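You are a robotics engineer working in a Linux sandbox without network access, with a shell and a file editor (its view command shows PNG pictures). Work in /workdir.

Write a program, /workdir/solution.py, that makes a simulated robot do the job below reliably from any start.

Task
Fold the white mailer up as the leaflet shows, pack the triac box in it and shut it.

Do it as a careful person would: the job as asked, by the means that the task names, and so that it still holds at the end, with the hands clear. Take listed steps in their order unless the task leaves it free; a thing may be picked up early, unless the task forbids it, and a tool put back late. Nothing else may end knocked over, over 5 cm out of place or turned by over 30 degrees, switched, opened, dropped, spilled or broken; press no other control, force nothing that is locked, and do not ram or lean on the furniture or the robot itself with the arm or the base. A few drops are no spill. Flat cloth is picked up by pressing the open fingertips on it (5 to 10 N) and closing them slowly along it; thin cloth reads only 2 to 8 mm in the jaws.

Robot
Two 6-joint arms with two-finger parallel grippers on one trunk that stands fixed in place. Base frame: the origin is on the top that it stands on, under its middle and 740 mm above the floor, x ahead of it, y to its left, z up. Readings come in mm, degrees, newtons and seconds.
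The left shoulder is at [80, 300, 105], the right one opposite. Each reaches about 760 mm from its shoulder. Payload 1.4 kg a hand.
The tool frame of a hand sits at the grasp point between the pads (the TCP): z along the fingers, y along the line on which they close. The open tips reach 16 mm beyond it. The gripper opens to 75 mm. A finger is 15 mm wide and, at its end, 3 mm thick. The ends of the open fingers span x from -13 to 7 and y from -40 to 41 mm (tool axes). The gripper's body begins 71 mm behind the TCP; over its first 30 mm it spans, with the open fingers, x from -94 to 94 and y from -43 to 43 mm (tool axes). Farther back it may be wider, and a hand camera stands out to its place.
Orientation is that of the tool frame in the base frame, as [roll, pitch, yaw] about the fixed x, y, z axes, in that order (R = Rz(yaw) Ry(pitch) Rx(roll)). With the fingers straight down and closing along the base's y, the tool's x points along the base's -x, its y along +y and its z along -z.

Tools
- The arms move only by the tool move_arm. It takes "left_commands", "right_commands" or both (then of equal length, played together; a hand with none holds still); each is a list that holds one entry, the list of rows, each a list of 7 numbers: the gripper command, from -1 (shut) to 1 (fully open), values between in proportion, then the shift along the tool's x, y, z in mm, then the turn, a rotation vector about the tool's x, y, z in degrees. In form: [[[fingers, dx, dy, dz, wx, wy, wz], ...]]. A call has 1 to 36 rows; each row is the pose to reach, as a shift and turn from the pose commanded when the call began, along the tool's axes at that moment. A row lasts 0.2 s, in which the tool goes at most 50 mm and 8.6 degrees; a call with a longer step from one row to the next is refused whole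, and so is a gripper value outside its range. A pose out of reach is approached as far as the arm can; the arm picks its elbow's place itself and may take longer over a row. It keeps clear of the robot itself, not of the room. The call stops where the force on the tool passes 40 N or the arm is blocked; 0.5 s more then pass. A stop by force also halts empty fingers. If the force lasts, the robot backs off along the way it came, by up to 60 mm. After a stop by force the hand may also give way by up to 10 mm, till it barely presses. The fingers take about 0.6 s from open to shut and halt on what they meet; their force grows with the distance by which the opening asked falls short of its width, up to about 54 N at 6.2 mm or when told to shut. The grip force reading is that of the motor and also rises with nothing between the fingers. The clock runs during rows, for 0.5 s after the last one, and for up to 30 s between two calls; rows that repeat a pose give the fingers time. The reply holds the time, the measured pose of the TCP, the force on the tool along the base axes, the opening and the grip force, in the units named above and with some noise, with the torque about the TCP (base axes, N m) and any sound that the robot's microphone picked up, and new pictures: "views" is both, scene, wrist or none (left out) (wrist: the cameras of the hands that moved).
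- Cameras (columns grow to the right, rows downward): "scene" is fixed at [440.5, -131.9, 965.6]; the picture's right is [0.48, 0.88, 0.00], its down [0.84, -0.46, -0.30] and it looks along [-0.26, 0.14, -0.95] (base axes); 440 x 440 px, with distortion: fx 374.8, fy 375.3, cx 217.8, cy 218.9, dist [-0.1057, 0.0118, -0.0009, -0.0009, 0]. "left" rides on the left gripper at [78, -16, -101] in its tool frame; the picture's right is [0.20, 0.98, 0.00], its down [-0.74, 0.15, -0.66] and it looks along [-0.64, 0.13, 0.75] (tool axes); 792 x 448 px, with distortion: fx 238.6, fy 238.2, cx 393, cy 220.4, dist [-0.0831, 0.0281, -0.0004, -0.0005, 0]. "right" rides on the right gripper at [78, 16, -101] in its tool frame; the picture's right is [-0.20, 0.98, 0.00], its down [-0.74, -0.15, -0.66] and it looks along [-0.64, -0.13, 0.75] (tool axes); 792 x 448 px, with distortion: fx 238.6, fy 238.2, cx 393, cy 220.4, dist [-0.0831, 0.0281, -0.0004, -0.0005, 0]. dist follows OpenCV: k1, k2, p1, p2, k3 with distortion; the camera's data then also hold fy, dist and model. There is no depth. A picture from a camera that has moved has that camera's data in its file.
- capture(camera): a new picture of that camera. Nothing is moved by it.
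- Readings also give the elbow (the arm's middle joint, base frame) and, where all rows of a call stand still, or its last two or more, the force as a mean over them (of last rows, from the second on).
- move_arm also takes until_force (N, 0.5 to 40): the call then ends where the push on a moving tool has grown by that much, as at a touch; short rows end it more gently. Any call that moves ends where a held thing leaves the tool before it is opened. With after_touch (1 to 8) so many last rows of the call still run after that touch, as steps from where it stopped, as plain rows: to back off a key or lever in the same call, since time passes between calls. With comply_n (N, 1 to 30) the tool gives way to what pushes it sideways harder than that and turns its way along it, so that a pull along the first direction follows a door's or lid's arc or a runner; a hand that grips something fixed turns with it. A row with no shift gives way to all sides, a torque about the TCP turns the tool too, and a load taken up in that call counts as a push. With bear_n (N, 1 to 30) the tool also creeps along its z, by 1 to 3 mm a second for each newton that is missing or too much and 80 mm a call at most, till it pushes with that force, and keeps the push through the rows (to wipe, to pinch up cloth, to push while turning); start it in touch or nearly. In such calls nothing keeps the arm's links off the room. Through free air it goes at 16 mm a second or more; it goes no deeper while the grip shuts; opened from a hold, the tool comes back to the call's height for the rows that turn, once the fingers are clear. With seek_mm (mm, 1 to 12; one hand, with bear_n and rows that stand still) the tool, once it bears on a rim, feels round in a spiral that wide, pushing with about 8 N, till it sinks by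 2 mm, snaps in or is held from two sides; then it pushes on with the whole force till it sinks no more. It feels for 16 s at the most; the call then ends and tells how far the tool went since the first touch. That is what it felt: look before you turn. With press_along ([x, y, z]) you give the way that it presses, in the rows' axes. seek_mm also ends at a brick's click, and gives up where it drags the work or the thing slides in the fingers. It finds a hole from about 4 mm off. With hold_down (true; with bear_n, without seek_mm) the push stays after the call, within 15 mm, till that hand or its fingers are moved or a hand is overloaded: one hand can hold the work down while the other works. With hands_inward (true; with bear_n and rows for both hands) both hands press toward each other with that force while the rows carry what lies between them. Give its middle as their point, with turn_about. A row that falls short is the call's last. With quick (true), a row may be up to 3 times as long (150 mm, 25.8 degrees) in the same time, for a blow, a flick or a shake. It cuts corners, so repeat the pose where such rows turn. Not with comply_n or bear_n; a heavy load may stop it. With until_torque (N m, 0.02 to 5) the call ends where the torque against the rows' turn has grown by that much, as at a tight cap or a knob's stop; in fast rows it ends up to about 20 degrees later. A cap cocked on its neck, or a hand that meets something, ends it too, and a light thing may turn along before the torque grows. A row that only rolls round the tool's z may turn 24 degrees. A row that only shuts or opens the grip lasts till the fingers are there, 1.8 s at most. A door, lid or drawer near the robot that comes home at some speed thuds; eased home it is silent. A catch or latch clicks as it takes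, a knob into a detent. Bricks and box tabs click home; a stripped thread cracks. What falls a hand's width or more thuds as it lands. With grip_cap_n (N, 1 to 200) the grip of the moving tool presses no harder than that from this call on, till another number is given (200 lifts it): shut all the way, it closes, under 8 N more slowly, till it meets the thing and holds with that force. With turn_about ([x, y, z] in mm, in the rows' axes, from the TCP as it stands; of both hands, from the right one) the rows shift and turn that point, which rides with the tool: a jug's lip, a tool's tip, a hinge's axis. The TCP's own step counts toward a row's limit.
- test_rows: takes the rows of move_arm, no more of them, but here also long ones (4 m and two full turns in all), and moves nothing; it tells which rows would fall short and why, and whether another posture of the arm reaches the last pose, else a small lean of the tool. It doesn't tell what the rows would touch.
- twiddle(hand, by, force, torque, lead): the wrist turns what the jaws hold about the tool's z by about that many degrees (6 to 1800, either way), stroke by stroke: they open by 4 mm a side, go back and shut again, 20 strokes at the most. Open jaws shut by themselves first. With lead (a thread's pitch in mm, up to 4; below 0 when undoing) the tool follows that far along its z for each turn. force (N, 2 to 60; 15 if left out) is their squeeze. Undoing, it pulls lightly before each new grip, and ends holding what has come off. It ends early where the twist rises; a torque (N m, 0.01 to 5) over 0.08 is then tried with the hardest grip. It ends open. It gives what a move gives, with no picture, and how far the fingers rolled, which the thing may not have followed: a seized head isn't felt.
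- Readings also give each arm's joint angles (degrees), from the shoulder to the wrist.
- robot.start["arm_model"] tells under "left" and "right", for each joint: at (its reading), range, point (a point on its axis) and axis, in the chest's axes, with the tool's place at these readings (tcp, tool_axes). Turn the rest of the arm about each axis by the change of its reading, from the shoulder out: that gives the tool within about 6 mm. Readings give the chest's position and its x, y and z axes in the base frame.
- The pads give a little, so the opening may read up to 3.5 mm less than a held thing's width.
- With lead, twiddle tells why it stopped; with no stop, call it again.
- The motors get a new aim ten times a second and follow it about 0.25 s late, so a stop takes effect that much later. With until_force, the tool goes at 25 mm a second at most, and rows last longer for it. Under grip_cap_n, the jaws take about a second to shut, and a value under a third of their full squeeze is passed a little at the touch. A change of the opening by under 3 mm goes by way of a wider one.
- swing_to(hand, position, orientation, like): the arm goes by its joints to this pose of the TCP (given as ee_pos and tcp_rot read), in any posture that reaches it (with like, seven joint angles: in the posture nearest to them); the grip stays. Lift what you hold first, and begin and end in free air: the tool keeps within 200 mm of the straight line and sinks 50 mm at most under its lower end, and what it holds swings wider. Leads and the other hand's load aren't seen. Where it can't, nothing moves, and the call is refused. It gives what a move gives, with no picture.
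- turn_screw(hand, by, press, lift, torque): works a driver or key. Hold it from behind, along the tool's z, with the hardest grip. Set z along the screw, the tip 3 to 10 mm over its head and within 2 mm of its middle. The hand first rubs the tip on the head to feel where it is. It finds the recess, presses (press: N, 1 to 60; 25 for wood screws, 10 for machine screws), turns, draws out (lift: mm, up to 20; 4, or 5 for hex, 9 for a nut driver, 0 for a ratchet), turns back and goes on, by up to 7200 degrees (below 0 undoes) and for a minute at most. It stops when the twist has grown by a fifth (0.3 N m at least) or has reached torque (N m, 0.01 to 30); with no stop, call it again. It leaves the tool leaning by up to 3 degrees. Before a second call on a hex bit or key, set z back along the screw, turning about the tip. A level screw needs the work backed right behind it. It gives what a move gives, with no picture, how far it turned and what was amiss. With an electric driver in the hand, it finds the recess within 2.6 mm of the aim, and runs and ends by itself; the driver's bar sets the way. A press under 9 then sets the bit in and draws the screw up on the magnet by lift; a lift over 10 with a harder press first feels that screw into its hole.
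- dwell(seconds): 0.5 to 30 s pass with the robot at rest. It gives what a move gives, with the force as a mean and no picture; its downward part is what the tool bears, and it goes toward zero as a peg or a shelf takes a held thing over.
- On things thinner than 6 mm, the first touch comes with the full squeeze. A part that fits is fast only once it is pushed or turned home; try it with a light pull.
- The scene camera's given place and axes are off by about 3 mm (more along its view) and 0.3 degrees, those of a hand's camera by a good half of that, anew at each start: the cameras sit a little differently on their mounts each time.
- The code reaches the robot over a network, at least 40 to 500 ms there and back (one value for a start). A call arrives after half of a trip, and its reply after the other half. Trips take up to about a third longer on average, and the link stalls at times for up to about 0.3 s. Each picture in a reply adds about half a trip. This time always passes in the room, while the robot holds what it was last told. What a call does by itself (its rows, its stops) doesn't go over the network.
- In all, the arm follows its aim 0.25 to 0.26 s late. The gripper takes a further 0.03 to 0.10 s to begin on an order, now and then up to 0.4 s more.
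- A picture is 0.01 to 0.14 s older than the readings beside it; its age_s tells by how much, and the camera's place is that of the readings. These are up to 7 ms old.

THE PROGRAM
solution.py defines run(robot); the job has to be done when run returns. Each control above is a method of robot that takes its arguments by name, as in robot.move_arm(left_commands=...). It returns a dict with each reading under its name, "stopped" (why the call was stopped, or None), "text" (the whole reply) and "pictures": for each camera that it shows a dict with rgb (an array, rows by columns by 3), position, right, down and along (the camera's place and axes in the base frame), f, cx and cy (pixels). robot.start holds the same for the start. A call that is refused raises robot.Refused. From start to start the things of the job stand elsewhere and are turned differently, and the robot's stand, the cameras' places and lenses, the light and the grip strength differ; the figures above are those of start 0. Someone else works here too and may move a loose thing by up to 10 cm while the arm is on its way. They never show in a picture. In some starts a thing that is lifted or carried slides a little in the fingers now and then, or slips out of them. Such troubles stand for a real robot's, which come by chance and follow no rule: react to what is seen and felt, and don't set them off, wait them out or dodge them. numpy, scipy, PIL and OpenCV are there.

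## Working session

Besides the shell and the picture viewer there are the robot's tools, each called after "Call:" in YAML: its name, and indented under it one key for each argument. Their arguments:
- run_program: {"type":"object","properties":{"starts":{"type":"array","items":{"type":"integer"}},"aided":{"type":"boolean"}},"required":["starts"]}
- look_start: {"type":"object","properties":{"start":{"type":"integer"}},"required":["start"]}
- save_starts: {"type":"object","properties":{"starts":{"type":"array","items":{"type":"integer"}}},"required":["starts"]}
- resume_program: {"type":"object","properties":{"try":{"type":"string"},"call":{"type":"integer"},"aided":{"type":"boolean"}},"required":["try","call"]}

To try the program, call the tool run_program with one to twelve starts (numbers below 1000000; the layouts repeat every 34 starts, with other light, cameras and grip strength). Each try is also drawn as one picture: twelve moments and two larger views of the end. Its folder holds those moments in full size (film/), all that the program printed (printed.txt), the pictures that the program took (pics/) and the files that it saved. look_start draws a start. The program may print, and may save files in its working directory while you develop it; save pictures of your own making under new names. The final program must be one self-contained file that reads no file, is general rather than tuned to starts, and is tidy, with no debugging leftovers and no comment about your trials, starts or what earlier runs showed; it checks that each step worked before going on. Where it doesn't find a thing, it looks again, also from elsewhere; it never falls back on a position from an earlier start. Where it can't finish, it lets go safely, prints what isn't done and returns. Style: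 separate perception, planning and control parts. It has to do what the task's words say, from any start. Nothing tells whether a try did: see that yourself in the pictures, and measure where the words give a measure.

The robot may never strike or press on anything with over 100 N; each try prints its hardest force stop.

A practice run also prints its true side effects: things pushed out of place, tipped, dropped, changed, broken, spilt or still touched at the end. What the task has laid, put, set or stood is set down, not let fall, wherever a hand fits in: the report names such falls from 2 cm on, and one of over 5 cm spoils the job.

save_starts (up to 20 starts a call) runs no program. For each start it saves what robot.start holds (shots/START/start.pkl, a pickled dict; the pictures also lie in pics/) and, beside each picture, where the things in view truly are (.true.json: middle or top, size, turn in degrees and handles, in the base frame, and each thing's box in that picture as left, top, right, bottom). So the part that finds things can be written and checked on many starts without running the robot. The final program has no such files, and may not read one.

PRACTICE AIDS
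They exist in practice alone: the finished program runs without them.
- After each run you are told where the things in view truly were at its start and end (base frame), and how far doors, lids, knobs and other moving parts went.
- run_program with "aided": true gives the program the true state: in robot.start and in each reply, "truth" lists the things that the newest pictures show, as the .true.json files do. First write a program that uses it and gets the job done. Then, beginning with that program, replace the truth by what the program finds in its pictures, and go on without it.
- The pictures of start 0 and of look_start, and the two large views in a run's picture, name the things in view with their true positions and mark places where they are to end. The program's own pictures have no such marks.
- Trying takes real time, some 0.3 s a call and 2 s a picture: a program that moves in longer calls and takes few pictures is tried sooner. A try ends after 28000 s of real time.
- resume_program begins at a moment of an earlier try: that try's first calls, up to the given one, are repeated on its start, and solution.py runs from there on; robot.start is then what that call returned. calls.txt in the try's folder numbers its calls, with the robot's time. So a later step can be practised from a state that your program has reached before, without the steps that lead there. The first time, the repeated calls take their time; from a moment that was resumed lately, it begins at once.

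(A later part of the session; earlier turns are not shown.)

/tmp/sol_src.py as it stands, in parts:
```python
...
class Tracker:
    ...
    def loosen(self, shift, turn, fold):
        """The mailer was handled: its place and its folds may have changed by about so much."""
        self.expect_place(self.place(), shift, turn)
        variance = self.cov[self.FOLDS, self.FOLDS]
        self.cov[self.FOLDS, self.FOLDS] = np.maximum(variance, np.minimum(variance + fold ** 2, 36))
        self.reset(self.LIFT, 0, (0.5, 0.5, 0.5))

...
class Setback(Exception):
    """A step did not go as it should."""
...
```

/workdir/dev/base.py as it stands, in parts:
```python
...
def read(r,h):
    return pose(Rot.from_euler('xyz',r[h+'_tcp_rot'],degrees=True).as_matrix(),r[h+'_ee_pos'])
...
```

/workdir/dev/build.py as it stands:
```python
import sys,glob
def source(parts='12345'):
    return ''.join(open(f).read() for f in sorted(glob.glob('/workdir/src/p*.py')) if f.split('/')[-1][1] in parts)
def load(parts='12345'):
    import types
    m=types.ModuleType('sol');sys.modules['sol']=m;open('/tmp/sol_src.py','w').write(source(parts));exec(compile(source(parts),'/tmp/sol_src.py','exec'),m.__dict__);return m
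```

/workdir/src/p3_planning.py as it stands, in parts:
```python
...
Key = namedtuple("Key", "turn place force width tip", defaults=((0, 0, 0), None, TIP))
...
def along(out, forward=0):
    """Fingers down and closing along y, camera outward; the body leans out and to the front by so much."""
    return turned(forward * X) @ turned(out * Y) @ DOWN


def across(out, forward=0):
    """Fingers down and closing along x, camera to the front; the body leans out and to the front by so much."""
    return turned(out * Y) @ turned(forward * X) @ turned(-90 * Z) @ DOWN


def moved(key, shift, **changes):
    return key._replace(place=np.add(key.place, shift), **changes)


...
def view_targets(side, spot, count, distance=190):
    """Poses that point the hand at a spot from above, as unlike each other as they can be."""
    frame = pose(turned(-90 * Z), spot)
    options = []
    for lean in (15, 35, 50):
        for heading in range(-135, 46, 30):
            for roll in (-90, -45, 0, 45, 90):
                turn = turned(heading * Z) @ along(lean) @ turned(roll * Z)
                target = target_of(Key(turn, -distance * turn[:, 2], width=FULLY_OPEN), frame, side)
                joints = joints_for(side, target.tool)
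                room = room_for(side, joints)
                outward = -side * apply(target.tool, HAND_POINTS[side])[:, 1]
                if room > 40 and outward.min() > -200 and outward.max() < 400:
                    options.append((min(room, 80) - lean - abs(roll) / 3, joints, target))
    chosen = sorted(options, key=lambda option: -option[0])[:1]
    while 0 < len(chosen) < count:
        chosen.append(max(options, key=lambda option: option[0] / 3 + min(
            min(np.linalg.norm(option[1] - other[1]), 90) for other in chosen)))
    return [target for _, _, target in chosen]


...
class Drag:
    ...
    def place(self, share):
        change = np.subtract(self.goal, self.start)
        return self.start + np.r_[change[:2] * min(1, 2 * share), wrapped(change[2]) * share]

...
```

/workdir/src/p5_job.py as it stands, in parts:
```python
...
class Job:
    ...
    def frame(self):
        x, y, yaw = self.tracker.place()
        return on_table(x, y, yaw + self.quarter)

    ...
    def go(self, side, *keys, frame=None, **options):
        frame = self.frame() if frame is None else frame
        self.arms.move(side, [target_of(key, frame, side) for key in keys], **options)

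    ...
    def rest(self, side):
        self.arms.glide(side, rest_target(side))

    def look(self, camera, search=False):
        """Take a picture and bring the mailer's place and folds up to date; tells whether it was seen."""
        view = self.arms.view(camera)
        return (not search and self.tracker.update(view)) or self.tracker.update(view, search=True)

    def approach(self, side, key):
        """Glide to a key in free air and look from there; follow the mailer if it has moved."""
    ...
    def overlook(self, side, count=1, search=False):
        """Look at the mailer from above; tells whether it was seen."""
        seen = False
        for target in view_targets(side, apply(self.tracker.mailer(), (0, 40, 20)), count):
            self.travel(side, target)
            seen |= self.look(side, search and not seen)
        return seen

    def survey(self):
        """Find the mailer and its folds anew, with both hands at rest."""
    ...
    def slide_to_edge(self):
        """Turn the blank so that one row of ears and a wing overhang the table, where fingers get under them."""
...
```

```bash
cd /workdir && sed -n 1,330p src/p5_job.py
```

```text
# ======================================================================================
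# The job: the leaflet's steps, each checked and tried again where it did not work
# ======================================================================================

class Job:
    TRIES = 3

    def __init__(self, robot):
        self.tracker = Tracker()
        self.arms = Arms(robot, self.tracker)
        self.quarter = 0      # the keys' frame is turned by this from the mailer's
        self.edge = None      # how far ahead the table ends
        self.triac = None     # where the triac box lies
        self.holder = None    # the hand that holds the front wall, with the frame and lean of its grip

    def steps(self):
        return [("find the mailer", self.find_mailer),
                ("make room for the mailer", self.park_triac),
                ("slide the mailer to the table's edge", self.slide_to_edge),
                ("raise the back wall", self.raise_back_wall),
                ("raise the front wall", self.raise_front_wall),
                ("fold the left ears in", lambda: self.fold_ears(LEFT)),
                ("fold the left side wall", lambda: self.fold_side(LEFT)),
                ("fold the right ears in", lambda: self.fold_ears(RIGHT)),
                ("fold the right side wall", lambda: self.fold_side(RIGHT)),
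                ("pack the triac box", self.pack),
                ("bend the left wing", lambda: self.bend_wing(LEFT)),
                ("bend the right wing", lambda: self.bend_wing(RIGHT)),
                ("bend the tuck flap", self.bend_flap),
                ("shut the lid", self.shut_lid)]

    def run(self):
        steps = self.steps()
        for number, (name, step) in enumerate(steps):
            if not self.attempt(name, step):
                print("Not done:", "; ".join(name for name, _ in steps[number:]))
                return
        print("The mailer is folded, packed and shut.")

    def attempt(self, name, step):
        for number in range(self.TRIES):
            try:
                if number:
                    self.survey()
                step()
                return True
            except (Setback, self.arms.robot.Refused) as trouble:
                print(f"Setback at '{name}': {trouble}")
                self.let_go()
        return False

    # ---- Moving and looking

    def frame(self):
        x, y, yaw = self.tracker.place()
        return on_table(x, y, yaw + self.quarter)

    def angle(self, name, side=RIGHT):
        return self.tracker.angles()[own(side, name)]

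    def angles(self, side):
        return {name: self.angle(name, side) for name in list(RIGHT_HALF)[1:]}

    def expect(self, side, name, angle, spread):
        self.tracker.expect_fold(own(side, name), angle, spread)

    def check(self, side, name, low, high):
        if not low <= self.angle(name, side) <= high:
            raise Setback(f"the {own(side, name)} stands at {self.angle(name, side):.0f} degrees")

    def tip(self, side, tip=TIP):
        """Where a point of the hand is, in the terms of that hand's keys."""
        return apply(invert(self.frame()) @ self.arms.tool(side), np.multiply(tip, (1, side, 1))) * (side, 1, 1)

    def go(self, side, *keys, frame=None, **options):
        frame = self.frame() if frame is None else frame
        self.arms.move(side, [target_of(key, frame, side) for key in keys], **options)

    def travel(self, side, target):
        """Glide to a target, by way of the resting pose where the direct way is too tight."""
        start, end = self.arms.joints(side), joints_for(side, target.tool)
        floor = min(45, min(apply(posture(side, joints).tool, HAND_POINTS[side])[:, 2].min() for joints in (start, end)) - 8)
        if not glide_is_free(side, start, end, floor):
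            self.arms.glide(side, rest_target(side)._replace(width=None))
        self.arms.glide(side, target)

    def rest(self, side):
        self.arms.glide(side, rest_target(side))

    def look(self, camera, search=False):
        """Take a picture and bring the mailer's place and folds up to date; tells whether it was seen."""
        view = self.arms.view(camera)
        return (not search and self.tracker.update(view)) or self.tracker.update(view, search=True)

    def approach(self, side, key):
        """Glide to a key in free air and look from there; follow the mailer if it has moved."""
        for _ in range(3):
            aim = target_of(key, self.frame(), side)
            self.arms.glide(side, aim)
            if not self.look(side) and not self.look(SCENE):
                return
            if np.linalg.norm(target_of(key, self.frame(), side).tool[:3, 3] - aim.tool[:3, 3]) < 15:
                return

    def overlook(self, side, count=1, search=False):
        """Look at the mailer from above; tells whether it was seen."""
        seen = False
        for target in view_targets(side, apply(self.tracker.mailer(), (0, 40, 20)), count):
            self.travel(side, target)
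            seen |= self.look(side, search and not seen)
        return seen

    def survey(self):
        """Find the mailer and its folds anew, with both hands at rest."""
        self.tracker.loosen(15, 6, 6)
        seen = False
        for side in SIDES:
            seen |= self.overlook(side)
            self.rest(side)
        if not seen and not self.look(SCENE, search=True):
            raise Setback("the mailer is not to be seen")

    def let_go(self):
        """Open what grips, draw both hands back along their fingers and bring them to rest."""
        self.holder = None
        for side in SIDES:
            try:
                self.arms.relax(side)
                self.arms.grip(side, min(self.arms.width(side) + 14, FULLY_OPEN), grip_cap_n=200)
                tool = self.arms.tool(side)
                back = tool @ pose(np.eye(3), -50 * Z)
                up = pose(back[:3, :3], np.maximum(back[:3, 3], (-np.inf, -np.inf, 225)))
                if np.linalg.norm(tool[:3, 3] - rest_target(side).tool[:3, 3]) > 40:
                    self.arms.move(side, [Target(back), Target(up)])
                self.rest(side)
            except (Setback, self.arms.robot.Refused) as trouble:
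                print(f"The {HAND[side]} hand could not be drawn back: {trouble}")

    # ---- Finding things and making room

    def find_mailer(self):
        """Find the blank, and learn the errors of both arms from views of it."""
        self.look(SCENE, search=True)
        for side in SIDES:
            if not self.overlook(side, search=True):
                self.look(SCENE, search=True)
            if not self.overlook(side, 4, search=True):
                raise Setback("the mailer is not to be seen")
            self.rest(side)

    def find_edge(self):
        for side in SIDES:
            for target in view_targets(side, np.array([320, -60.0 * side, 0]), 1, 230):
                self.travel(side, target)
                view = self.arms.view(side)
                self.tracker.update(view)
                edge, length = table_edge(view, self.tracker.eye(view))
                self.rest(side)
                if length > 100:
                    return edge
        raise Setback("the table's edge is not to be seen")

    def see_triac(self, camera, guess, reach):
        view = self.arms.view(camera)
        eye = self.tracker.eye(view)
        view.hide(eye, self.tracker.solids(self.tracker.mailer()))
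        found = match_triac(view, eye, guess, reach)
        if found.score > 0.4:
            self.triac = np.array(found[1:])
        return found.score > 0.4

    def find_triac(self):
        """Search with the scene camera, then with the hands."""
        if self.see_triac(SCENE, (170, 0), 620):
            return
        for side in SIDES:
            for spot in ((150, -170 * side), (150, -470 * side)):
                for target in view_targets(side, np.array([*spot, 0.0]), 1, 230):
                    self.travel(side, target)
                    if self.see_triac(side, spot, 260):
                        self.rest(side)
                        return
            self.rest(side)
        raise Setback("the triac box is not to be seen")

    def triac_side(self):
        return LEFT if self.triac[1] > 0 else RIGHT

    def parking_spot(self, side):
        return min(230, self.edge - 65), -350 * side

    def pick_triac(self, routes):
        """Grip the triac box; gives the hand, its lean and the way to the end of the best route."""
        for _ in range(4):
            side, expected = self.triac_side(), self.triac
            grasp, lean, route = triac_grasp(side, expected, routes(side))
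            self.travel(side, triac_target(grasp, lean, 75, FULLY_OPEN))
            if not self.see_triac(side, expected[:2], 40):
                self.rest(side)
                self.find_triac()
            elif np.linalg.norm(self.triac[:2] - expected[:2]) < 20 and abs(wrapped(2 * (self.triac[2] - expected[2]))) < 30:
                break
        else:
            raise Setback("the triac box is not where it was seen")
        grasp = (*self.triac[:2], grasp[2] + wrapped(2 * (self.triac[2] - grasp[2])) / 2)
        self.arms.move(side, [triac_target(grasp, lean, 40), triac_target(grasp, lean, 0)], step=14, hold=1)
        self.arms.grip(side, 0, grip_cap_n=20)
        self.check_triac_held(side)
        return side, lean, [grasp, *route]

    def check_triac_held(self, side):
        if abs(self.arms.width(side) - TRIAC_SIZE[1] + 2) > 6:
            raise Setback("the triac box is not in the hand")

    def park_triac(self):
        """Set the triac box aside if it lies where the mailer is to be worked on."""
        self.edge = self.edge or self.find_edge()
        self.find_triac()
        if abs(self.triac[1]) > 330:
            return
        side, lean, places = self.pick_triac(lambda side: [[(*self.parking_spot(side), yaw)] for yaw in (0, 180)])
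        self.arms.move(side, triac_way(side, places, lean) + [triac_target(places[-1], lean, -1)], hold=1, carrying=True)
        self.check_triac_held(side)
        self.arms.grip(side, FULLY_OPEN, grip_cap_n=200)
        self.triac = np.array(places[-1])
        self.arms.move(side, [triac_target(places[-1], lean, 75)])
        self.rest(side)

    def slide_to_edge(self):
        """Turn the blank so that one row of ears and a wing overhang the table, where fingers get under them."""
        goal = np.array([self.edge - 50, 50, 180])
        for _ in range(6):
            off = self.tracker.place() - goal
            if -7 < off[0] < 9 and abs(off[1]) < 20 and abs(wrapped(off[2])) < 4:
                return
            self.drag(goal)
        raise Setback("the blank does not follow the finger")

    def drag(self, goal):
        plan = best_drag(self.tracker.place(), goal)
        if not plan.share:
            raise Setback("no slot of the blank is within reach")
        side = plan.side
        self.travel(side, plan.hover())
        seen = self.look(side)
        if seen and np.linalg.norm(self.tracker.place()[:2] - plan.start[:2]) < 15:
            plan.start = self.tracker.place()
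            self.arms.move(side, plan.enter(), step=10, hold=1)
            self.arms.move(side, plan.way(), step=8, turn=4, hold=1)
            self.arms.move(side, [plan.target(plan.share, height) for height in (2, 40)], step=10)
            self.tracker.expect_place(plan.place(plan.share), 5, 3)
        if not self.overlook(side):
            self.tracker.expect_place(self.tracker.place(), 150, 60)
            if not self.look(side, search=True) and not self.look(SCENE, search=True):
                raise Setback("the mailer is not to be seen")
        self.rest(side)

    # ---- Front and back wall

    def hold_floor(self, side, turn, x, y, force):
        self.go(side, Key(turn, (x, y, 30), width=0), Key(turn, (x, y, 8)), step=14)
        self.go(side, Key(turn, (x, y, 1), -force * Z), step=12, hold=1)

    def push_wall_over(self, wall):
        """Push a long wall round to 135 degrees, harder where it lags."""
        extra = 0
        for angle, force, lean in wall.arc:
            if angle > self.angle(wall.name) - 20:
                self.go(wall.side, wall_key(wall, angle, lean, force + extra), step=8, hold=1)
                extra = np.clip(extra + 0.12 * (angle - wall_angle(self.tip(wall.side))), -2, 5)

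    def crease_wall(self, wall, extra):
        """Press the wall far over for a while, so that it springs back no farther than upright."""
        cos, sin = cos_sin(15)
        for angle, force in ((143, 0.7 * wall.press), (148, wall.press + extra)):
            key = wall_key(wall, angle, wall.press_lean)
            self.go(wall.side, key._replace(force=force * np.array([-sin, 0, -cos])), step=5, hold=2)
        self.expect(wall.side, wall.name, 90, 12)
        self.arms.wait(20)
        self.go(wall.side, *(wall_key(wall, angle, max(wall.press_lean + 5, 55 * (angle < 120)), inset=3)
                             for angle in (140, 130, 110, 90, 75)))
        self.tracker.loosen(3, 2, 3)

    def lever_back_wall(self):
        self.approach(RIGHT, Key(across(57), (205, 98, 30), width=0))
        self.go(RIGHT, Key(across(57), (205, 98, -22)), Key(across(57), (172, 98, -22)), step=12, hold=1)
        self.expect(RIGHT, "back", 50, 15)
        self.go(RIGHT, *(lid_lever_key(angle, 1.8) for angle in (10, 25, 42, 60, 76, 90, 105)), step=14, hold=10)
        self.go(RIGHT, *(lid_lever_key(angle, 0) for angle in (90, 70, 50, 38)), Key(across(62), (140, 60, 45)))
        self.tracker.loosen(1.5, 1.5, 3)
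        self.look(LEFT)
        self.check(RIGHT, "back", 38, 120)

    def raise_back_wall(self):
        self.quarter = 90
        if self.angle("back") < 20:
            self.slide_to_edge()
        for extra in (0, 3, 6):
            if self.angle("back") >= 83:
                break
            self.approach(LEFT, Key(across(49), (30, 0, 50), width=0))
            self.hold_floor(LEFT, across(49), 30, 0, 19)
            if self.angle("back") < 38:
                self.lever_back_wall()
            else:
                self.approach(RIGHT, Key(across(62), (190, 0, 30), width=0))
            self.go(RIGHT, Key(across(62), (105, 0, 28)), hold=1)
            self.push_wall_over(BACK_WALL)
            self.go(LEFT, Key(across(49), (30, 0, 6)), Key(across(49), (30, 0, 12)))
            self.go(LEFT, Key(across(49), (120, 0, 25)), Key(across(45), (220, 0, 36)), step=30)
            self.crease_wall(BACK_WALL, extra)
            self.go(RIGHT, Key(across(57), (140, 0, 50)), Key(across(50), (190, 0, 70)))
            self.approach(LEFT, Key(across(45), (160, 20, 80)))
        self.check(RIGHT, "back", 78, 100)

    def raise_front_wall(self):
        self.quarter = 90
        holding = across(0, 25)
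        self.arms.glide(RIGHT, target_of(OVER_THE_LID[0]._replace(width=0), self.frame()))
        self.go(RIGHT, *OVER_THE_LID, Key(holding, (-40, -10, 70)), step=35, hold=2)
        self.look(RIGHT)
        for extra in (0, 3, 6):
            if self.angle("front") >= 85:
                break
            self.go(RIGHT, Key(holding, (0, -5, 60)))
            self.hold_floor(RIGHT, holding, 0, -5, 22)
            self.approach(LEFT, Key(across(55), (122, FRONT_WALL.y, 25), width=0))
            if self.angle("front") < 30:
```

```bash
cd /workdir && sed -n 331,602p src/p5_job.py
```

```text
                self.go(LEFT, Key(across(55), (120, FRONT_WALL.y, -18)), Key(across(55), (90, FRONT_WALL.y, -18)),
                        step=12, hold=1)
            self.push_wall_over(FRONT_WALL)
            self.crease_wall(FRONT_WALL, extra)
            self.go(LEFT, Key(across(55), (110, FRONT_WALL.y, 50)))
            self.go(RIGHT, Key(holding, (0, -5, 6)), Key(holding, (0, -5, 75)))
            self.approach(LEFT, Key(across(35), (170, 20, 100)))
        self.check(RIGHT, "front", 82, 100)
        self.rest(LEFT)
        self.quarter = 0
        self.go(RIGHT, Key(along(15), (20, -30, 100)))

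    # ---- Holding and carrying the mailer by its front wall

    def take(self, side, lean):
        self.approach(side, Key(along(lean), WALL_GRIP + 50 * Z, width=30))
        top = panel_point("front", self.angles(side), (WALL_GRIP[0], -HALF_WIDTH - 42, CARD / 2))[0]
        self.go(side, Key(along(lean), top + 15 * Z), Key(along(lean), WALL_GRIP), step=14, hold=1)
        self.arms.grip(side, 0, grip_cap_n=200)
        self.holder = side, self.frame(), lean
        self.tracker.loosen(2, 1.5, 2)
        if not 0.7 < self.arms.width(side) < 6:
            raise Setback("the front wall is not in the hand")

    def move_holder(self, lift=0, roll=0, press=0):
        side, frame, lean = self.holder
        self.go(side, Key(turned(roll * Y) @ along(lean), WALL_GRIP + lift * Z, -press * Z), frame=frame, step=10, hold=1)

    def carry(self, goal):
        side, start, lean = self.holder
        end = on_table(*goal)
        way = [target_of(Key(along(lean), WALL_GRIP + lift * Z), blend(start, end, share), side)
               for share, lift in [(share, 8) for share in np.linspace(0, 1, 12)] + [(1, 0)]]
        self.tracker.expect_place(goal, 4, 2.5)
        self.holder = side, end, lean
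        self.arms.move(side, way, step=12, hold=1, carrying=True)

    def release(self):
        side, frame, lean = self.holder
        self.move_holder()
        self.arms.grip(side, 20)
        self.go(side, Key(along(lean), WALL_GRIP + (5, 0, 50)), frame=frame)
        self.holder = None
        self.tracker.loosen(2.5, 1.5, 2)

    def hold_for(self, worker):
        """Bring the mailer where this hand can work on its side, and hold it there with the other."""
        side, self.quarter = -worker, 0
        if self.holder and self.holder[0] == side:
            return
        if self.holder:
            self.release()
            self.stand_by(worker)
        goal = np.array([min(250, self.edge - 58), 45 * worker, 270])
        for _ in range(3):
            off = self.tracker.place() - goal
            if np.linalg.norm(off[:2]) < 14 and abs(wrapped(off[2])) < 7:
                break
            self.take(side, 15 if abs(wrapped(off[2])) > 40 else 40)
            self.carry(goal)
            self.release()
            self.stand_by(worker)
        else:
            raise Setback("the mailer does not come along")
        self.take(side, 40)
        self.move_holder(press=8)

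    def stand_by(self, side, width=0):
        self.approach(side, Key(along(35, 10), (170, -30, 110), width=width))

    # ---- Ears and side walls

    def fold_ears(self, side):
        self.hold_for(side)
        for name in ("front ear", "back ear"):
            for top in (146, 156, 162):
                if self.angle(name, side) >= 80:
                    break
                self.fold_ear(side, name, top)
            self.check(side, name, 76, 110)
        if self.angle("back") < 86:
            self.nudge_back_wall(side)

    def fold_ear(self, side, name, top):
        first = max(self.angle(name, side), 0) - 20
        self.approach(side, moved(ear_key(name, self.angles(side), min(first, 0), radius=43, gap=10), (35, 0, 15)))
        angles = self.angles(side)
        behind = ear_key(name, angles, first, radius=43, gap=10)
        self.go(side, moved(behind, (25, 0, 0)), behind, step=15)
        self.expect(side, name, 90, 25)
        self.go(side, *(ear_key(name, angles, angle, 1.5) for angle in np.linspace(first + 10, top, 9)), step=12, hold=1)
        self.arms.wait(12)
        back = [ear_key(name, angles, angle, radius=38, gap=4.5) for angle in (140, 120, 90)]
        self.go(side, *back, moved(back[-1], (15, 0, 45)), step=15)
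        self.tracker.loosen(1.5, 1.5, 2)
        self.stand_by(side)

    def nudge_back_wall(self, side):
        """Draw the lid forward by its wing, which sets the back wall upright."""
        self.go(side, Key(along(50), (160, 40, 100)), Key(along(58), (150, 104, 108)), Key(along(58), (98, 104, 108)), step=25)
        self.go(side, Key(along(58), (98, 42, 108)), step=10, hold=2)
        self.go(side, Key(along(58), (98, 70, 108)), Key(along(58), (150, 70, 108)), step=15)
        self.expect(side, "back", 88, 4)
        self.tracker.loosen(1.5, 1.5, 2)
        self.stand_by(side)

    def fold_side(self, side):
        self.fold_ears(side)
        self.lift_side(side)
        self.roll_side_over(side)
        self.tracker.loosen(2, 1.5, 2)
        for name, angle, spread in (("outer wall", 89, 15), ("wall top", 82, 3), ("inner wall", 97, 3)):
            self.expect(side, name, angle, spread)
        self.stand_by(side)
        self.check(side, "outer wall", 84, 98)

    def lift_side(self, side):
        """The holder tips the mailer so that the fingertips get under the end of the side."""
        turn = turned(15 * Z) @ across(54)
        self.approach(side, Key(turn, (220, 0, 40), width=0))
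        self.move_holder(lift=12, roll=4)
        self.go(side, Key(turn, (215, 0, 8)), Key(turn, (174, 0, 7)), step=12, hold=1)
        self.go(side, Key(turn, (174, 0, 16)))
        self.move_holder(lift=-1)
        self.move_holder(press=8)
        for name in ("outer wall", "wall top", "inner wall"):
            self.expect(side, name, 6, 5)
        self.tracker.loosen(3, 2, 1)
        self.look(side)
        for key in side_lift_keys():
            self.go(side, key, step=12, hold=1)

    def roll_side_over(self, side):
        for key in roll_over_keys():
            self.go(side, key, step=8, turn=5, hold=1)
        for rock in (8, 11, 14):
            self.go(side, Key(across(-rock, 36), (82, -7, 21), width=0), hold=4, grip_cap_n=20)
            self.go(side, Key(across(0.7 * rock, 36), (84, -7, 22)), turn=3, hold=2)
            self.go(side, Key(across(0, 36), (84.6, -7, 22)), turn=3, hold=2)
            if self.arms.width(side) < 12:
                break
            self.go(side, Key(across(-rock, 36), (79, -7, 21), width=25), hold=2)
        seated = Key(across(0, 36), (84.6, -7, 18), width=0)
        self.go(side, seated._replace(force=-16 * Z), step=4, hold=2, grip_cap_n=12)
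        self.go(side, seated)
        self.arms.grip(side, 26, grip_cap_n=200)
        self.go(side, Key(across(10, 36), (90, -25, 80)), Key(across(20, 30), (170, -20, 100)))

    # ---- Packing

    def pack(self):
        if self.holder:
            holder = self.holder[0]
            self.release()
            self.stand_by(holder)
        for side in SIDES:
            self.rest(side)

        def routes(side):
            x, y, _ = apply(self.frame(), (175 * side, -3, 0))
            return [[(*self.parking_spot(side), 180), (x, y, self.tracker.place()[2] + 90 - 90 * side)]]

        side, lean, places = self.pick_triac(routes)
        self.arms.move(side, triac_way(side, places, lean), carrying=True)
        self.go(side, *(Key(along(lean), place) for place in ((165, -6, 74), (0, -6, 74), (0, -2, 60))), carrying=True)
        self.go(side, Key(along(lean), (0, -2, 12), -3 * Z), step=12, hold=2, carrying=True)
        self.check_triac_held(side)
        self.go(side, Key(along(lean), (0, -2, 12), width=63), hold=3, grip_cap_n=200)
        self.go(side, Key(along(lean), (0, -6, 72)), Key(along(lean), (130, -20, 85)))
        self.tracker.loosen(2, 1, 1)

    # ---- Wings, flap and lid

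    def steady(self, side):
        """Keep the mailer in place by pressing on the triac box in it."""
        turn = along(36, 26)
        self.approach(side, Key(turn, (110, -40, 110), width=0))
        self.go(side, Key(turn, (25, -8, 70)), Key(turn, (25, -8, 40)))
        self.go(side, Key(turn, (25, -8, 33), -16 * Z), step=12, hold=1)

    def unsteady(self, side):
        self.go(side, *(Key(along(36, 26), place) for place in ((25, -8, 38), (30, -15, 70), (110, -40, 110))), hold=2)

    def bend_wing(self, side):
        self.arms.glide(side, target_of(Key(along(45), (170, 0, 110)), self.frame(), side))
        self.steady(-side)
        self.approach(side, moved(wing_key(self.angles(side), 0, gap=12), (40, 0, 0)))
        angles = self.angles(side)
        self.go(side, wing_key(angles, 0, gap=12), wing_key(angles, 0, gap=3), step=15)
        self.expect(side, "wing", 98, 25)
        for pair, force in (((10, 25), 3.6), ((40, 55), 4.4), ((70, 85), 4.4), ((100, 115), 4.4)):
            self.go(side, *(wing_key(angles, angle, force) for angle in pair), step=10, hold=1)
        self.go(side, wing_key(angles, 130, 3.5, 36), wing_key(angles, 145, 2, 26), step=10, hold=1)
        self.go(side, wing_key(angles, 175, 0, 8)._replace(width=0), hold=4, grip_cap_n=15)
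        self.arms.wait(5)
        free = wing_key(angles, 90, gap=2)
        self.go(side, wing_key(angles, 150, 0, 28), wing_key(angles, 120, 0, 45), free, step=10, grip_cap_n=200)
        self.go(side, moved(free, (60, 0, 10)))
        self.tracker.loosen(2.5, 2, 3)
        self.unsteady(-side)
        self.stand_by(side, None)
        self.check(side, "wing", 85, 125)

    def bend_flap(self, top=112):
        self.steady(LEFT)
        self.go(RIGHT, Key(along(60, 10), (140, 50, 170), width=50))
        self.go(RIGHT, flap_key(self.angles(RIGHT), 0, top, 50, 45), hold=2)
        self.look(RIGHT)
        angles = self.angles(RIGHT)
        self.go(RIGHT, flap_key(angles, 0, top), step=15, hold=1)
        self.arms.grip(RIGHT, 0)
        if self.arms.width(RIGHT) < 0.7:
            raise Setback("the flap is not in the hand")
        self.expect(RIGHT, "flap", 61, 15)
        self.go(RIGHT, *(flap_key(angles, angle, top) for angle in np.linspace(0, top, 9)[1:]), hold=1)
        self.arms.wait(4)
        self.go(RIGHT, *(flap_key(angles, angle, top) for angle in np.linspace(top, 62, 4)[1:]))
        self.go(RIGHT, flap_key(angles, 62, top, 24), hold=2)
        self.go(RIGHT, flap_key(angles, 62, top, back_off=50))
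        self.expect(RIGHT, "lid", -6, 4)
        self.tracker.loosen(5, 3, 3)
        self.unsteady(LEFT)
        self.look(LEFT)
        self.check(RIGHT, "flap", 45, 90)

    def press_side_wall(self, side):
        """Keep the mailer in place by pressing on top of a side wall, clear of the lid's way."""
        above = Key(across(38, 5), (84.5, -14, 58), width=0, tip=(0, -2.3, TIP[2]))
        self.approach(side, moved(above, (25, 0, 27)))
        self.go(side, above, hold=1)
        for force in (4, 16):
            self.go(side, moved(above, -7 * Z, force=force * np.array([-0.2, 0, -1])), step=8, hold=1)
        return above

    def shut_lid(self):
        above = self.press_side_wall(LEFT)
        self.go(RIGHT, Key(along(45, 30), (110, 0, 200), width=TUCK_WIDTH))
        self.go(RIGHT, moved(tuck_key(self.angles(RIGHT), gap=12), (60, 0, 15)), hold=2)
        self.look(RIGHT)
        self.tuck(self.angles(RIGHT))
        self.go(RIGHT, lid_key(74, 25, TUCK_WIDTH, 2.5), lid_key(76, 8, TUCK_WIDTH + 4, 2.5), lid_key(78, 0, 44, 3),
                step=8, turn=5, hold=1)
        self.go(RIGHT, lid_key(84, 0, 44, 4), lid_key(88, 0, 44, 7), step=8, hold=1)
        self.go(RIGHT, lid_key(88, 0, 44, 13), step=8, hold=1)
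        self.arms.wait(10)
        self.go(RIGHT, lid_key(88, 0, 44, 0), moved(lid_key(88, 0, 44, 0), 30 * Z), step=10)
        self.go(RIGHT, Key(along(40), (150, -20, 130)))
        self.go(LEFT, moved(above, -5 * Z), moved(above, 8 * Z), moved(above, (70, 0, 50)), step=10)
        self.tracker.loosen(3, 2, 2)
        self.stand_by(RIGHT, None)
        self.check(RIGHT, "lid", 84, 100)
        for side in SIDES:
            self.rest(side)

    def tuck(self, start):
        """Bring the lid down with the flap bent under, so that it passes inside the front wall."""
        self.go(RIGHT, tuck_key(start, gap=12), hold=1)
        self.go(RIGHT, tuck_key({"back": BACK_STOP, "lid": start["lid"] + 5, "flap": start["flap"] + 5}, 40, 100),
                step=8, hold=1)
        for name, angle, spread in (("back", 90, 2), ("lid", 90, 15), ("flap", 88, 4)):
            self.expect(RIGHT, name, angle, spread)
        trim = np.zeros(2)
        for lid, flap in TUCK_WAY:
            if lid > start["lid"] + 5:
                key = tuck_key({"back": BACK_STOP, "lid": lid, "flap": flap}, 40 + 1.2 * (flap - 61), 130, trim=trim)
                self.go(RIGHT, key, step=10, hold=1)
                off = about_lid_axis(self.tip(RIGHT, key.tip)) - about_lid_axis(key.place)
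                trim = np.clip(trim + off * (0.25, -0.15), -2, (7, 2))


def run(robot):
    Job(robot).run()
```

```bash
cd /workdir && cat dev/harness.py dev/dry2.py dev/key.py
```

```text
"""Dev only: logs, records and checkpoints round the solution's classes."""
import sys,os,glob,pickle,time,inspect,traceback
import numpy as np
NAME={'floor':'M','front':'F','back':'B','lid':'L','flap':'T'}
for s in ('left','right'):
    for n,k in (('front ear','fe'),('back ear','be'),('outer wall','o'),('wall top','t'),('inner wall','i'),('wing','w')): NAME[s+' '+n]=s[0]+k
TRUE={'front':'front wall','back':'back wall','flap':'tuck flap','left wing':'left lid wing','right wing':'right lid wing'}
def truth_of(r,old=None):
    T={t['name']:t for t in r.get('truth',[])};out=dict(old or {});out['fresh']=set()
    for n in NAME:
        t=T.get('white mailer '+TRUE.get(n,n))
        if t: out[n]=t['now'];out['fresh'].add(n)
    m=T.get('white mailer')
    if m:
        A=[(0,0)];B=[m['centre'][:2]] if m['size'][2]<5 else [];A=A[:len(B)]
        for k,p in (('front wall',(0,-51.5)),('back wall',(0,51.5)),('left outer wall',(-88.1,0)),('right outer wall',(88.1,0))):
            if 'white mailer '+k in T: A.append(p);B.append(T['white mailer '+k]['pivot'][:2])
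        if not A: A=[(0,0)];B=[m['centre'][:2]]
        A=np.array(A,float);B=np.array(B,float);a=A-A.mean(0);b=B-B.mean(0);y0=np.radians(m['yaw'])
        y=np.arctan2((a[:,0]*b[:,1]-a[:,1]*b[:,0]).sum()+1e4*np.sin(y0),(a*b).sum()+1e4*np.cos(y0));c,s=np.cos(y),np.sin(y)
        out['place']=np.r_[B.mean(0)-np.array([[c,-s],[s,c]])@A.mean(0),np.degrees(y)];out['tilt']=m['tilt'];out['fresh'].add('place')
    if 'triac box' in T: out['triac']=T['triac box'];out['fresh'].add('triac')
    return out
def ints(v): return ','.join(str(int(round(x))) for x in v)
def install(S,robot,resume=None,stop=None,verbose=(),quiet=False):
    out=open('out.txt','w',buffering=1);st=dict(n=0,truth={},ops=[],step='',seen={},depth=0,pics=0)
    def say(*a): print(*a,file=out)
    S.print=say
    class R:
        Refused=robot.Refused;start=robot.start
        def __getattr__(s,k):
            def f(**kw):
                r=getattr(robot,k)(**kw);st['n']+=1;st['truth']=truth_of(r,st['truth'])
                open('replies.txt','a').write('#%d %s %s %s\n'%(st['n'],st['step'],k,r.get('text','')))
                for l in r.get('text','').split('\n'):
                    if 'out of reach' in l or l.startswith('heard') or l.startswith('stopped'): say('  !#%d'%st['n'],l.replace('approached as far as the arm can','')[:150])
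                return r
            return f
    job=S.Job(R());first=0;st['truth']=truth_of(robot.start)
    if resume:
        d=pickle.load(open(glob.glob('/workdir/runs/%03d_*%s'%(resume[0],resume[2] if len(resume)>2 else ''))[0]+'/ck%02d.pkl'%resume[1],'rb'));first=resume[1]
        job.tracker.__dict__.update(d['tracker']);job.arms.__dict__.update(d['arms']);job.__dict__.update(d['job']);st['n']=d['n'];st['truth']=truth_of(robot.start,d['truth'])
    tr=job.tracker;ops=st['ops'];ops.append(('state',pickle.dumps({k:v for k,v in tr.__dict__.items() if k!='fit'})))
    def changes():
        t=st['truth'];s=''
        for n,k in NAME.items():
            if n in t and abs(t[n]-st['seen'].get(n,0))>1.5: s+=' %s%d'%(k,round(t[n]));st['seen'][n]=t[n]
        if 'place' in t and (abs(t['place']-st['seen'].get('place',0)).max()>2.5 or t['tilt']>3): s+=' @%s t%d'%(ints(t['place']),t['tilt']);st['seen']['place']=t['place']
        return s
    def wrap_op(name):
        f=getattr(S.Tracker,name)
        def g(self,*a,**k):
            st['depth']+=1;t0=time.time()
            try: r=f(self,*a,**k)
            finally: st['depth']-=1
            if st['depth']: return r
            if name=='view':
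                ops.append((name,(a[0],{k:v for k,v in a[1].items() if k!='rgb'},*a[2:]),st['n'],dict(st['truth']),st['step']))
                import cv2;os.makedirs('views',exist_ok=True);cv2.imwrite('views/%03d.png'%st['n'],a[1]['rgb'][:,:,::-1])
            elif name=='update':
                ops.append((name,k.get('search',False),r));t=st['truth'];fit=getattr(self,'fit',(0,0,0));self.fit=(0,0,0)
                s=' #%d %s%s %s %d/%d/%d'%(st['n'],'SRL'[a[0].camera],'?' if k.get('search') else '','ok' if r else 'NO',fit[0],100*fit[1],100*fit[2])
                if 'place' in t['fresh']: e=self.place()-t['place'];e[2]=S.wrapped(e[2]);s+=' e'+ints(e)
                elif 'place' not in t:
                    s+=' @'+ints(self.place())
                    for n,v in self.angles().items():
                        if abs(v-st['seen'].get(n,0))>3: s+=' %s%d'%(NAME[n],round(v));st['seen'][n]=v
                s+=''.join(' %s%+d'%(NAME[n],round(v-t[n]))+'?'*int(self.spreads()[n]>10) for n,v in self.angles().items() if n in t['fresh'] and abs(v-t[n])>5)
                if not quiet or not r or st['step'] in verbose: say(s,'|'+changes())
            else: ops.append((name,a,k))
            return r
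        setattr(tr,name,g.__get__(tr))
    for n in ('expect_fold','expect_place','loosen','follow_arm','view','update'): wrap_op(n)
    move=job.arms.move
    def logged(side,targets,**k):
        try: move(side,targets,**k)
        finally:
            if st['step'] in verbose:
                t=targets[-1];m=np.array([side,1,1]);Fi=S.invert(job.frame());p=S.apply(Fi@job.arms.tool(side),t.tip);r=job.arms.reply
                who=[f.function for f in inspect.stack()[1:4] if f.function not in ('go','<lambda>')][0]
                say('   %s#%d %s %s e%s F%s w%d'%(who[:9],st['n'],'.RL'[side],ints(p*m),ints((p-S.apply(Fi@t.tool,t.tip))*m),ints(m*(Fi[:3,:3]@r[S.HAND[side]+'_force'])),job.arms.width(side))+changes())
    job.arms.move=logged
    see=job.see_triac
    def see_logged(cam,guess,reach):
        ops.append(('triac',guess,reach));r=see(cam,guess,reach);t=st['truth'].get('triac')
        say(' #%d triac'%st['n'],'SRL'[cam],r and ints(job.triac),t and ints([*t['centre'],t['yaw']]));return r
    job.see_triac=see_logged
    steps=job.steps();attempt=job.attempt
    def att(name,step):
        i=[n for n,_ in steps].index(name)
        if i<first: return True
        st['step']=i
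        pickle.dump(dict(n=st['n'],truth=st['truth'],tracker={k:v for k,v in tr.__dict__.items() if not callable(v) and k!='fit'},arms={k:v for k,v in job.arms.__dict__.items() if k in('command','opening','adrift')},
                         job={k:v for k,v in job.__dict__.items() if k not in('tracker','arms') and not callable(v)}),open('ck%02d.pkl'%i,'wb'))
        pickle.dump(ops,open('ops.pkl','wb'))
        if stop is not None and i>stop: return False
        say('%d %s #%d %s'%(i,name,st['n'],time.strftime('%H:%M')),changes())
        return attempt(name,step)
    job.attempt=att;job.log=say;job.st=st
    return job
def run(S,robot,tries=None,**k):
    job=install(S,robot,**k)
    if tries: job.TRIES=tries
    try: job.run()
    except Exception: job.log(traceback.format_exc()[-900:])
    finally:
        pickle.dump(job.st['ops'],open('ops.pkl','wb'));t=job.st['truth'];job.log('end #%d'%job.st['n'],time.strftime('%H:%M'),'err',*[ints(10*job.tracker.mean[job.tracker.OFFSET[s]]) for s in (-1,1)])
import sys,os,json,pickle,inspect,re; sys.path.insert(0,'/workdir/dev')
import build; S=build.load(); from sol import *
import geo,harness,base
EDGE={n:345 for n in range(34)}
EDGE.update({n:295 for n in (4,9,11,12,18,21,25,26,28,30)});EDGE.update({n:390 for n in (3,5,13,22)})
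class Dry:
    class Refused(Exception): pass
    def __init__(s,n):
        s.start=pickle.load(open(f'/workdir/shots/{n}/start.pkl','rb'));T={}
        for c in ('scene','left','right'): T.update({t['name']:t for t in json.load(open(f'/workdir/shots/{n}/pics/000_{c}.true.json'))['things']})
        s.truth=T;s.T={h:base.read(s.start,h) for h in HAND.values()};s.w={h:75 for h in s.T};s.n=0;s.rows=0
    def rep(s):
        r=dict(s.start);s.n+=1;r['text']=''
        for h in s.T: r[h+'_ee_pos']=s.T[h][:3,3];r[h+'_tcp_rot']=Rotation.from_matrix(s.T[h][:3,:3]).as_euler('xyz',degrees=True);r[h+'_grip_width']=max(s.w[h],50 if s.cap==20 and s.job.angle('outer wall',1 if h=='right' else -1)%80<11 and s.step in(1,9) else 2)
        return r
    cap=200
    def move_arm(s,**k):
        s.cap=k.get('grip_cap_n',s.cap)
        for h in s.T:
            if h+'_commands' in k:
                rows=np.array(k[h+'_commands'][0]);T0=s.T[h];prev=np.eye(4);s.rows+=len(rows)
                for i,r in enumerate(rows):
                    D=pose(turned(r[4:]),r[1:4]);assert np.linalg.norm(D[:3,3]-prev[:3,3])<50 and np.linalg.norm(turn_between(prev,D))<8.6;prev=D
                    s.T[h]=T0@D;s.w[h]=(r[0]+1)*37.5
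                    if i%2==0 or i==len(rows)-1: s.check(h)
        return s.rep()
    def dwell(s,seconds): return s.rep()
    def check(s,h):
        st=[];f=sys._getframe(2)
        while f: st.append(f.f_code.co_name);f=f.f_back
        who=[f for f in st if f not in ('send','play','move','go','glide','grip','<lambda>','approach','travel','rest')][0];side=1 if h=='right' else -1
        if 'glide' in st: who='~'+who
        T=s.true[h]=s.T[h] if 'glide' in st or not s.force else s.goal
        tr=s.job.tracker;out=[]
        q=joints_for(side,s.T[h]);mm=np.minimum(q-JOINT_LOW,JOINT_HIGH-q)
        if mm.min()<5: out.append(('J%d'%(mm.argmin()+1),mm.min()))
        arm=posture(side,joints_for(side,T));C=apply(T,cloud(side,round(s.w[h]/10)*10));tip=apply(invert(T),C)[:,2]>-8
        y=max(C[:,1].max(),arm.points[2:5,1].max()+40)
        if y>s.wall: out.append(('wall',s.wall-y))
        x=min((C[:,0]+.25*C[:,2]).min(),arm.points[2,0]+60)
        if x<-75: out.append(('leaflet',x+75))
        on=C[(C[:,0]<s.edge+5)&~tip]
        if len(on) and on[:,2].min()<8: out.append(('table',on[:,2].min()))
        for tag,TT,To in (('',T,s.true),('c',s.T[h],s.T))[:1+s.force]:
            cam=apply(TT,[85,16*side,-110.]);d=np.linalg.norm(cam-[70,-300*side,np.clip(cam[2],0,130)])
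            if d<100: out.append((tag+'cam',d))
            CC=apply(TT,cloud(side,round(s.w[h]/10)*10));d=geo.POSTT.query(CC,distance_upper_bound=25)[0].min()
            if d<(12 if tag else 20): out.append((tag+'post',d))
            o=HAND[-side];d=tree(-side,round(s.w[o]/10)*10).query(apply(invert(To[o]),CC),distance_upper_bound=25)[0].min()
            if d<20: out.append((tag+'hands',d))
        if 'glide' in st or who in FREE and not s.force:
            PP=panel_poses(tr.angles());M=tr.mailer();L=apply(invert(M),C);L=L[(abs(L[:,0])<200)&(abs(L[:,1])<250)&(L[:,2]<210)]
            for n in NAMES if len(L) else ():
                d=geo.panel_dist(harness.NAME[n].replace('M','base'),PP[n],L)
                if d<(7 if 'glide' in st else 3): out.append((harness.NAME[n],d))
        if s.job.triac is not None and s.step<9 and who not in('pick_triac','park_triac'):
            d=np.linalg.norm(np.maximum(abs(apply(invert(on_table(*s.job.triac)),C))-[50,26,28],0),axis=1).min()
            if d<8: out.append(('triac',d))
        for k,v in out:
            k=(s.step,who,h[0]+'.'+k)
            if k not in s.found or v<s.found[k][0]: s.found[k]=(v,'%s %d'%(k[2],v)+('@'+harness.ints(s.job.tip(side,TIP,T)) if WHERE else ''))
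from functools import lru_cache
from scipy.spatial import cKDTree
WHERE=os.environ.get('W')
@lru_cache(None)
def cloud(side,w): return np.concatenate([geo.surf(V,6 if n=='tip' else 12) for n,V in geo.hand_parts(HAND[side],w)[0]])
@lru_cache(None)
def tree(side,w): return cKDTree(cloud(side,w))
FREE=('raise_front_wall','let_go')
def dry(n,steps=range(14),edge=None):
    rb=Dry(n);job=rb.job=Job(rb);tr=job.tracker;rb.found={};rb.true=dict(rb.T);rb.force=False;m=rb.truth['white mailer'];b=rb.truth.get('triac box')
    rb.wall=b['centre'][1]+170 if b['centre'][1]>300 else 416;rb.edge=edge or EDGE[n]
    tr.mean[:3]=[*m['centre'][:2],m['yaw']];S.sag=lambda side,q:0*q
    job.look=lambda *a,**k:True
    def fe():
        for t in view_targets(LEFT,np.array([320,60.,0]),1,230): job.travel(LEFT,t)
        job.rest(LEFT);return edge or EDGE[n]
    job.find_edge=fe
    def see(*a):
        if job.triac is None: job.triac=np.array([*b['centre'][:2],b['yaw']],float)
        return True
    job.see_triac=see;job.tip=lambda side,tip=TIP,T=None:apply(invert(job.frame())@(rb.goal if T is None else T),np.multiply(tip,(1,side,1)))*(side,1,1)
    mv=job.arms.move;last={-1:False,1:False}
    def move(side,ts,**k):
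        for t in ts:
            rb.force=bool(np.any(t.force)) or last[side];last[side]=bool(np.any(t.force));rb.goal=t.tool;mv(side,[t],**k)
        rb.force=False
    job.arms.move=move
    for i,(name,f) in enumerate(job.steps()):
        if i>max(steps): break
        rb.step=i
        if i not in steps: rb.check=lambda h:None
        elif 'check' in rb.__dict__: del rb.check;rb.true=dict(rb.T)
        try: f()
        except Setback as e: rb.found[(i,'SETBACK','')]=(0,str(e));break
    print(n,'calls',rb.n,'rows',rb.rows,'; '.join('%d %s %s'%(k[0],k[1][:10],v[1]) for k,v in rb.found.items()),flush=True)
if __name__=='__main__':
    for n in eval(sys.argv[1]): dry(n,eval(sys.argv[2]) if len(sys.argv)>2 else range(14))
import sys; sys.path.insert(0,'/workdir/dev')
from dry2 import *
def ev(side,place,key,ang={},w=0,quarter=0):
    M=on_table(*place);t=target_of(key,M@on_table(0,0,quarter),side);q=joints_for(side,t.tool);arm=posture(side,q);C=apply(t.tool,cloud(side,w))
    cam=apply(t.tool,[85,16*side,-110.]);PP=panel_poses(ang);L=apply(invert(M),C)
    d=sorted((round(geo.panel_dist(harness.NAME[n].replace('M','base'),PP[n],L)),harness.NAME[n]) for n in NAMES)[:2]
    return 'y%d cam%d J%d post%d %s'%(abs(arm.points[2,1])+40,np.linalg.norm(cam-[70,-300*side,np.clip(cam[2],0,130)]),np.minimum(q-JOINT_LOW,JOINT_HIGH-q).min(),geo.POSTT.query(C)[0].min(),' '.join('%s%d'%(b,a) for a,b in d))
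BOX={'front':90,'back':88,'lid':0}
for s in ('left ','right '): BOX.update({s+'front ear':90,s+'back ear':90,s+'outer wall':90,s+'wall top':85,s+'inner wall':95})
WINGS={**BOX,'left wing':100,'right wing':100}
```

```bash
cd /workdir && git init -q src 2>/dev/null; cd src && git add -A >/dev/null && git -c user.name=a -c user.email=a@b commit -qm first; cd .. && python - <<'E'
import re
def sub(f,a,b,n=1):
    s=open(f).read(); assert s.count(a)>=1,(f,a); assert n==0 or s.count(a)==n,(f,a,s.count(a)); open(f,'w').write(s.replace(a,b))
P3,P5='src/p3_planning.py','src/p5_job.py'
sub(P3,'''    chosen = sorted(options, key=lambda option: -option[0])[:1]
''','''    if len(options) < count and distance < 330:
        return view_targets(side, spot, count, distance + 70)
    chosen = sorted(options, key=lambda option: -option[0])[:1]
''')
sub(P5,'''        self.look(SCENE, search=True)
        for side in SIDES:
            if not self.overlook(side, search=True):
                self.look(SCENE, search=True)
            if not self.overlook(side, 4, search=True):
                raise Setback("the mailer is not to be seen")
            self.rest(side)
''','''        self.look(SCENE, search=True)
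        seen = False
        for side in sorted(SIDES, key=lambda side: side * self.tracker.place()[1]):
            if not self.overlook(side, search=not seen):
                self.look(SCENE, search=True)
            seen |= self.overlook(side, 3, search=not seen)
            self.rest(side)
        if not seen:
            raise Setback("the mailer is not to be seen")
''')
sub(P5,'''            self.slide_to_edge()
        for extra''','''            self.slide_to_edge()
            self.survey(3)
        for extra''')
sub(P5,'''    def survey(self):
        """Find the mailer and its folds anew, with both hands at rest."""
        self.tracker.loosen(15, 6, 6)
        seen = False
        for side in SIDES:
            seen |= self.overlook(side)
''','''    def survey(self, count=1):
        """Find the mailer and its folds anew, with both hands at rest."""
        seen = False
        for side in SIDES:
            seen |= self.overlook(side, count)
''')
sub(P5,'''                if number:
                    self.survey()
''','''                if number:
                    self.tracker.loosen(15, 6, 6)
                    self.survey()
''')
sub(P5,'''Key(across(45), (220, 0, 36)), step=30)''','''Key(across(35), (170, 20, 50)), step=30)''')
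sub(P5,'''Key(across(45), (160, 20, 80)))''','''Key(across(35), (150, 40, 80)))''')
sub(P5,'''Key(along(35, 10), (170, -30, 110), width=width)''','''Key(along(30), (150, 10, 120), width=width)''')
sub(P5,'''Key(across(20, 30), (170, -20, 100)))''','''Key(across(15, 25), (130, -20, 100)))''')
sub(P5,'''        turn = along(36, 26)
        self.approach(side, Key(turn, (110, -40, 110), width=0))
        self.go(side, Key(turn, (25, -8, 70)), Key(turn, (25, -8, 40)))
''','''        turn = along(22, 22)
        self.approach(side, Key(turn, (45, -25, 100), width=0))
        self.go(side, Key(turn, (25, -8, 70)), Key(turn, (25, -8, 40)))
''')
sub(P5,'''Key(along(36, 26), place) for place in ((25, -8, 38), (30, -15, 70), (110, -40, 110))''','''Key(along(22, 22), place) for place in ((25, -8, 38), (30, -15, 70), (45, -25, 100))''')
sub(P5,'''moved(above, (25, 0, 27))''','''moved(above, (10, 0, 27))''')
sub(P5,'''Key(along(45), (170, 0, 110)), self.frame()''','''Key(along(35), (160, -10, 110)), self.frame()''')
E
export OMP_NUM_THREADS=1; (W=1 python dev/dry2.py "[33,4]" > /tmp/a & W=1 python dev/dry2.py "[3,12]" >/tmp/b; wait; cat /tmp/a /tmp/b)
```

```text
33 calls 475 rows 2220 1 park_triac l.cam 81@-347,26,18; 4 push_wall_ l.hands 15@26,70,32; 4 crease_wal l.hands 10@19,70,26; 5 ~fold_ear l.wall -12@156,-77,39; 5 ~fold_ear l.cam 95@156,-77,39; 5 fold_ear l.wall -11@151,-77,32; 5 fold_ear l.cam 97@151,-77,32; 7 ~fold_ear r.cam 95@156,-77,39; 7 fold_ear r.cam 97@151,-77,31; 9 pick_triac l.cam 82@305,-20,9; 9 pack l.cam 83@305,-20,18; 10 ~steady r.T -1@109,38,103; 10 ~steady r.rw 0@109,38,103; 11 ~steady l.lw 6@91,-3,99; 12 bend_flap r.hands 1@45,61,142; 13 ~press_sid l.T -1@84,-25,71
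4 calls 470 rows 2190 1 park_triac l.cam 82@-492,-106,8; 4 push_wall_ l.hands 15@26,70,32; 4 crease_wal l.hands 10@19,70,26; 5 move_holde r.ccam 92@40,-52,26; 5 ~fold_ear l.wall -28@156,-77,39; 5 ~fold_ear l.cam 83@156,-77,39; 5 fold_ear l.wall -27@151,-77,31; 5 fold_ear l.cam 86@151,-77,31; 5 ~stand_by l.wall -3@110,16,72; 6 move_holde r.ccam 92@40,-52,26; 6 lift_side l.wall 0@80,-7,63; 6 roll_side_ l.wall -6@73,-7,48; 7 move_holde r.ccam 97@40,-52,26; 7 release l.wall -3@45,-53,76; 7 ~take l.wall -2@40,-53,76; 7 take l.wall -1@40,-52,67; 7 move_holde l.ccam 92@40,-53,26; 7 ~fold_ear r.cam 83@156,-77,39; 7 fold_ear r.cam 86@151,-77,32; 8 move_holde l.ccam 92@40,-53,26; 9 move_holde l.ccam 97@40,-53,26; 9 release l.wall -3@45,-53,76; 9 pick_triac l.cam 82@305,-7,9; 9 pack l.cam 83@305,-7,18; 10 ~steady r.T -1@107,42,104; 10 ~steady r.rw -1@107,42,104; 11 ~steady l.wall -4@45,-25,100; 11 unsteady l.wall -4@45,-25,100; 12 ~steady l.wall -4@45,-25,100; 12 bend_flap r.hands 1@45,61,142; 12 unsteady l.wall -4@45,-25,100; 13 ~press_sid l.wall -1@50,-24,95; 13 ~press_sid l.T -1@87,-24,72; 13 ~press_sid l.cam 98@80,-25,71; 13 ~press_sid l.lw 6@80,-25,71
3 calls 471 rows 2209 1 park_triac l.cam 82@-575,19,8; 4 push_wall_ l.hands 15@26,70,32; 4 crease_wal l.hands 10@19,70,26; 5 ~fold_ear l.wall -12@156,-77,39; 5 ~fold_ear l.cam 95@156,-77,39; 5 fold_ear l.wall -11@151,-77,32; 5 fold_ear l.cam 97@151,-77,32; 7 ~fold_ear r.cam 95@156,-77,39; 7 fold_ear r.cam 97@151,-77,32; 9 pick_triac l.cam 82@305,-20,9; 9 pack l.cam 83@305,-20,18; 10 ~steady r.T -1@109,38,103; 10 ~steady r.rw 0@109,38,103; 11 ~steady l.lw 6@91,-3,99; 12 bend_flap r.hands 1@45,61,142; 13 ~press_sid l.T -1@84,-25,71
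12 calls 470 rows 2200 1 park_triac l.cam 82@-511,-120,8; 4 push_wall_ l.hands 15@26,70,32; 4 crease_wal l.hands 10@19,70,26; 5 move_holde r.ccam 92@40,-52,26; 5 ~fold_ear l.wall -28@156,-77,39; 5 ~fold_ear l.cam 83@156,-77,39; 5 fold_ear l.wall -27@151,-77,32; 5 fold_ear l.cam 86@151,-77,32; 5 ~stand_by l.wall -3@110,16,72; 6 move_holde r.ccam 92@40,-52,26; 6 lift_side l.wall 0@80,-7,63; 6 roll_side_ l.wall -6@73,-7,48; 7 move_holde r.ccam 97@40,-52,26; 7 release l.wall -3@45,-53,76; 7 ~take l.wall -2@40,-53,76; 7 take l.wall -1@40,-52,67; 7 move_holde l.ccam 92@40,-53,26; 7 ~fold_ear r.cam 83@156,-77,39; 7 fold_ear r.cam 86@151,-77,32; 8 move_holde l.ccam 92@40,-53,26; 9 move_holde l.ccam 97@40,-53,26; 9 release l.wall -3@45,-53,76; 9 pick_triac l.cam 82@305,-7,9; 9 pack l.cam 83@305,-7,18; 10 ~steady r.T -1@107,42,104; 10 ~steady r.rw -1@107,42,104; 11 ~steady l.wall -4@45,-25,100; 11 unsteady l.wall -4@45,-25,100; 12 ~steady l.wall -4@45,-25,100; 12 bend_flap r.hands 1@45,61,142; 12 unsteady l.wall -4@45,-25,100; 13 ~press_sid l.wall -1@50,-24,95; 13 ~press_sid l.T -1@87,-24,72; 13 ~press_sid l.cam 98@80,-25,71; 13 ~press_sid l.lw 6@80,-25,71bash: git: command not found
```

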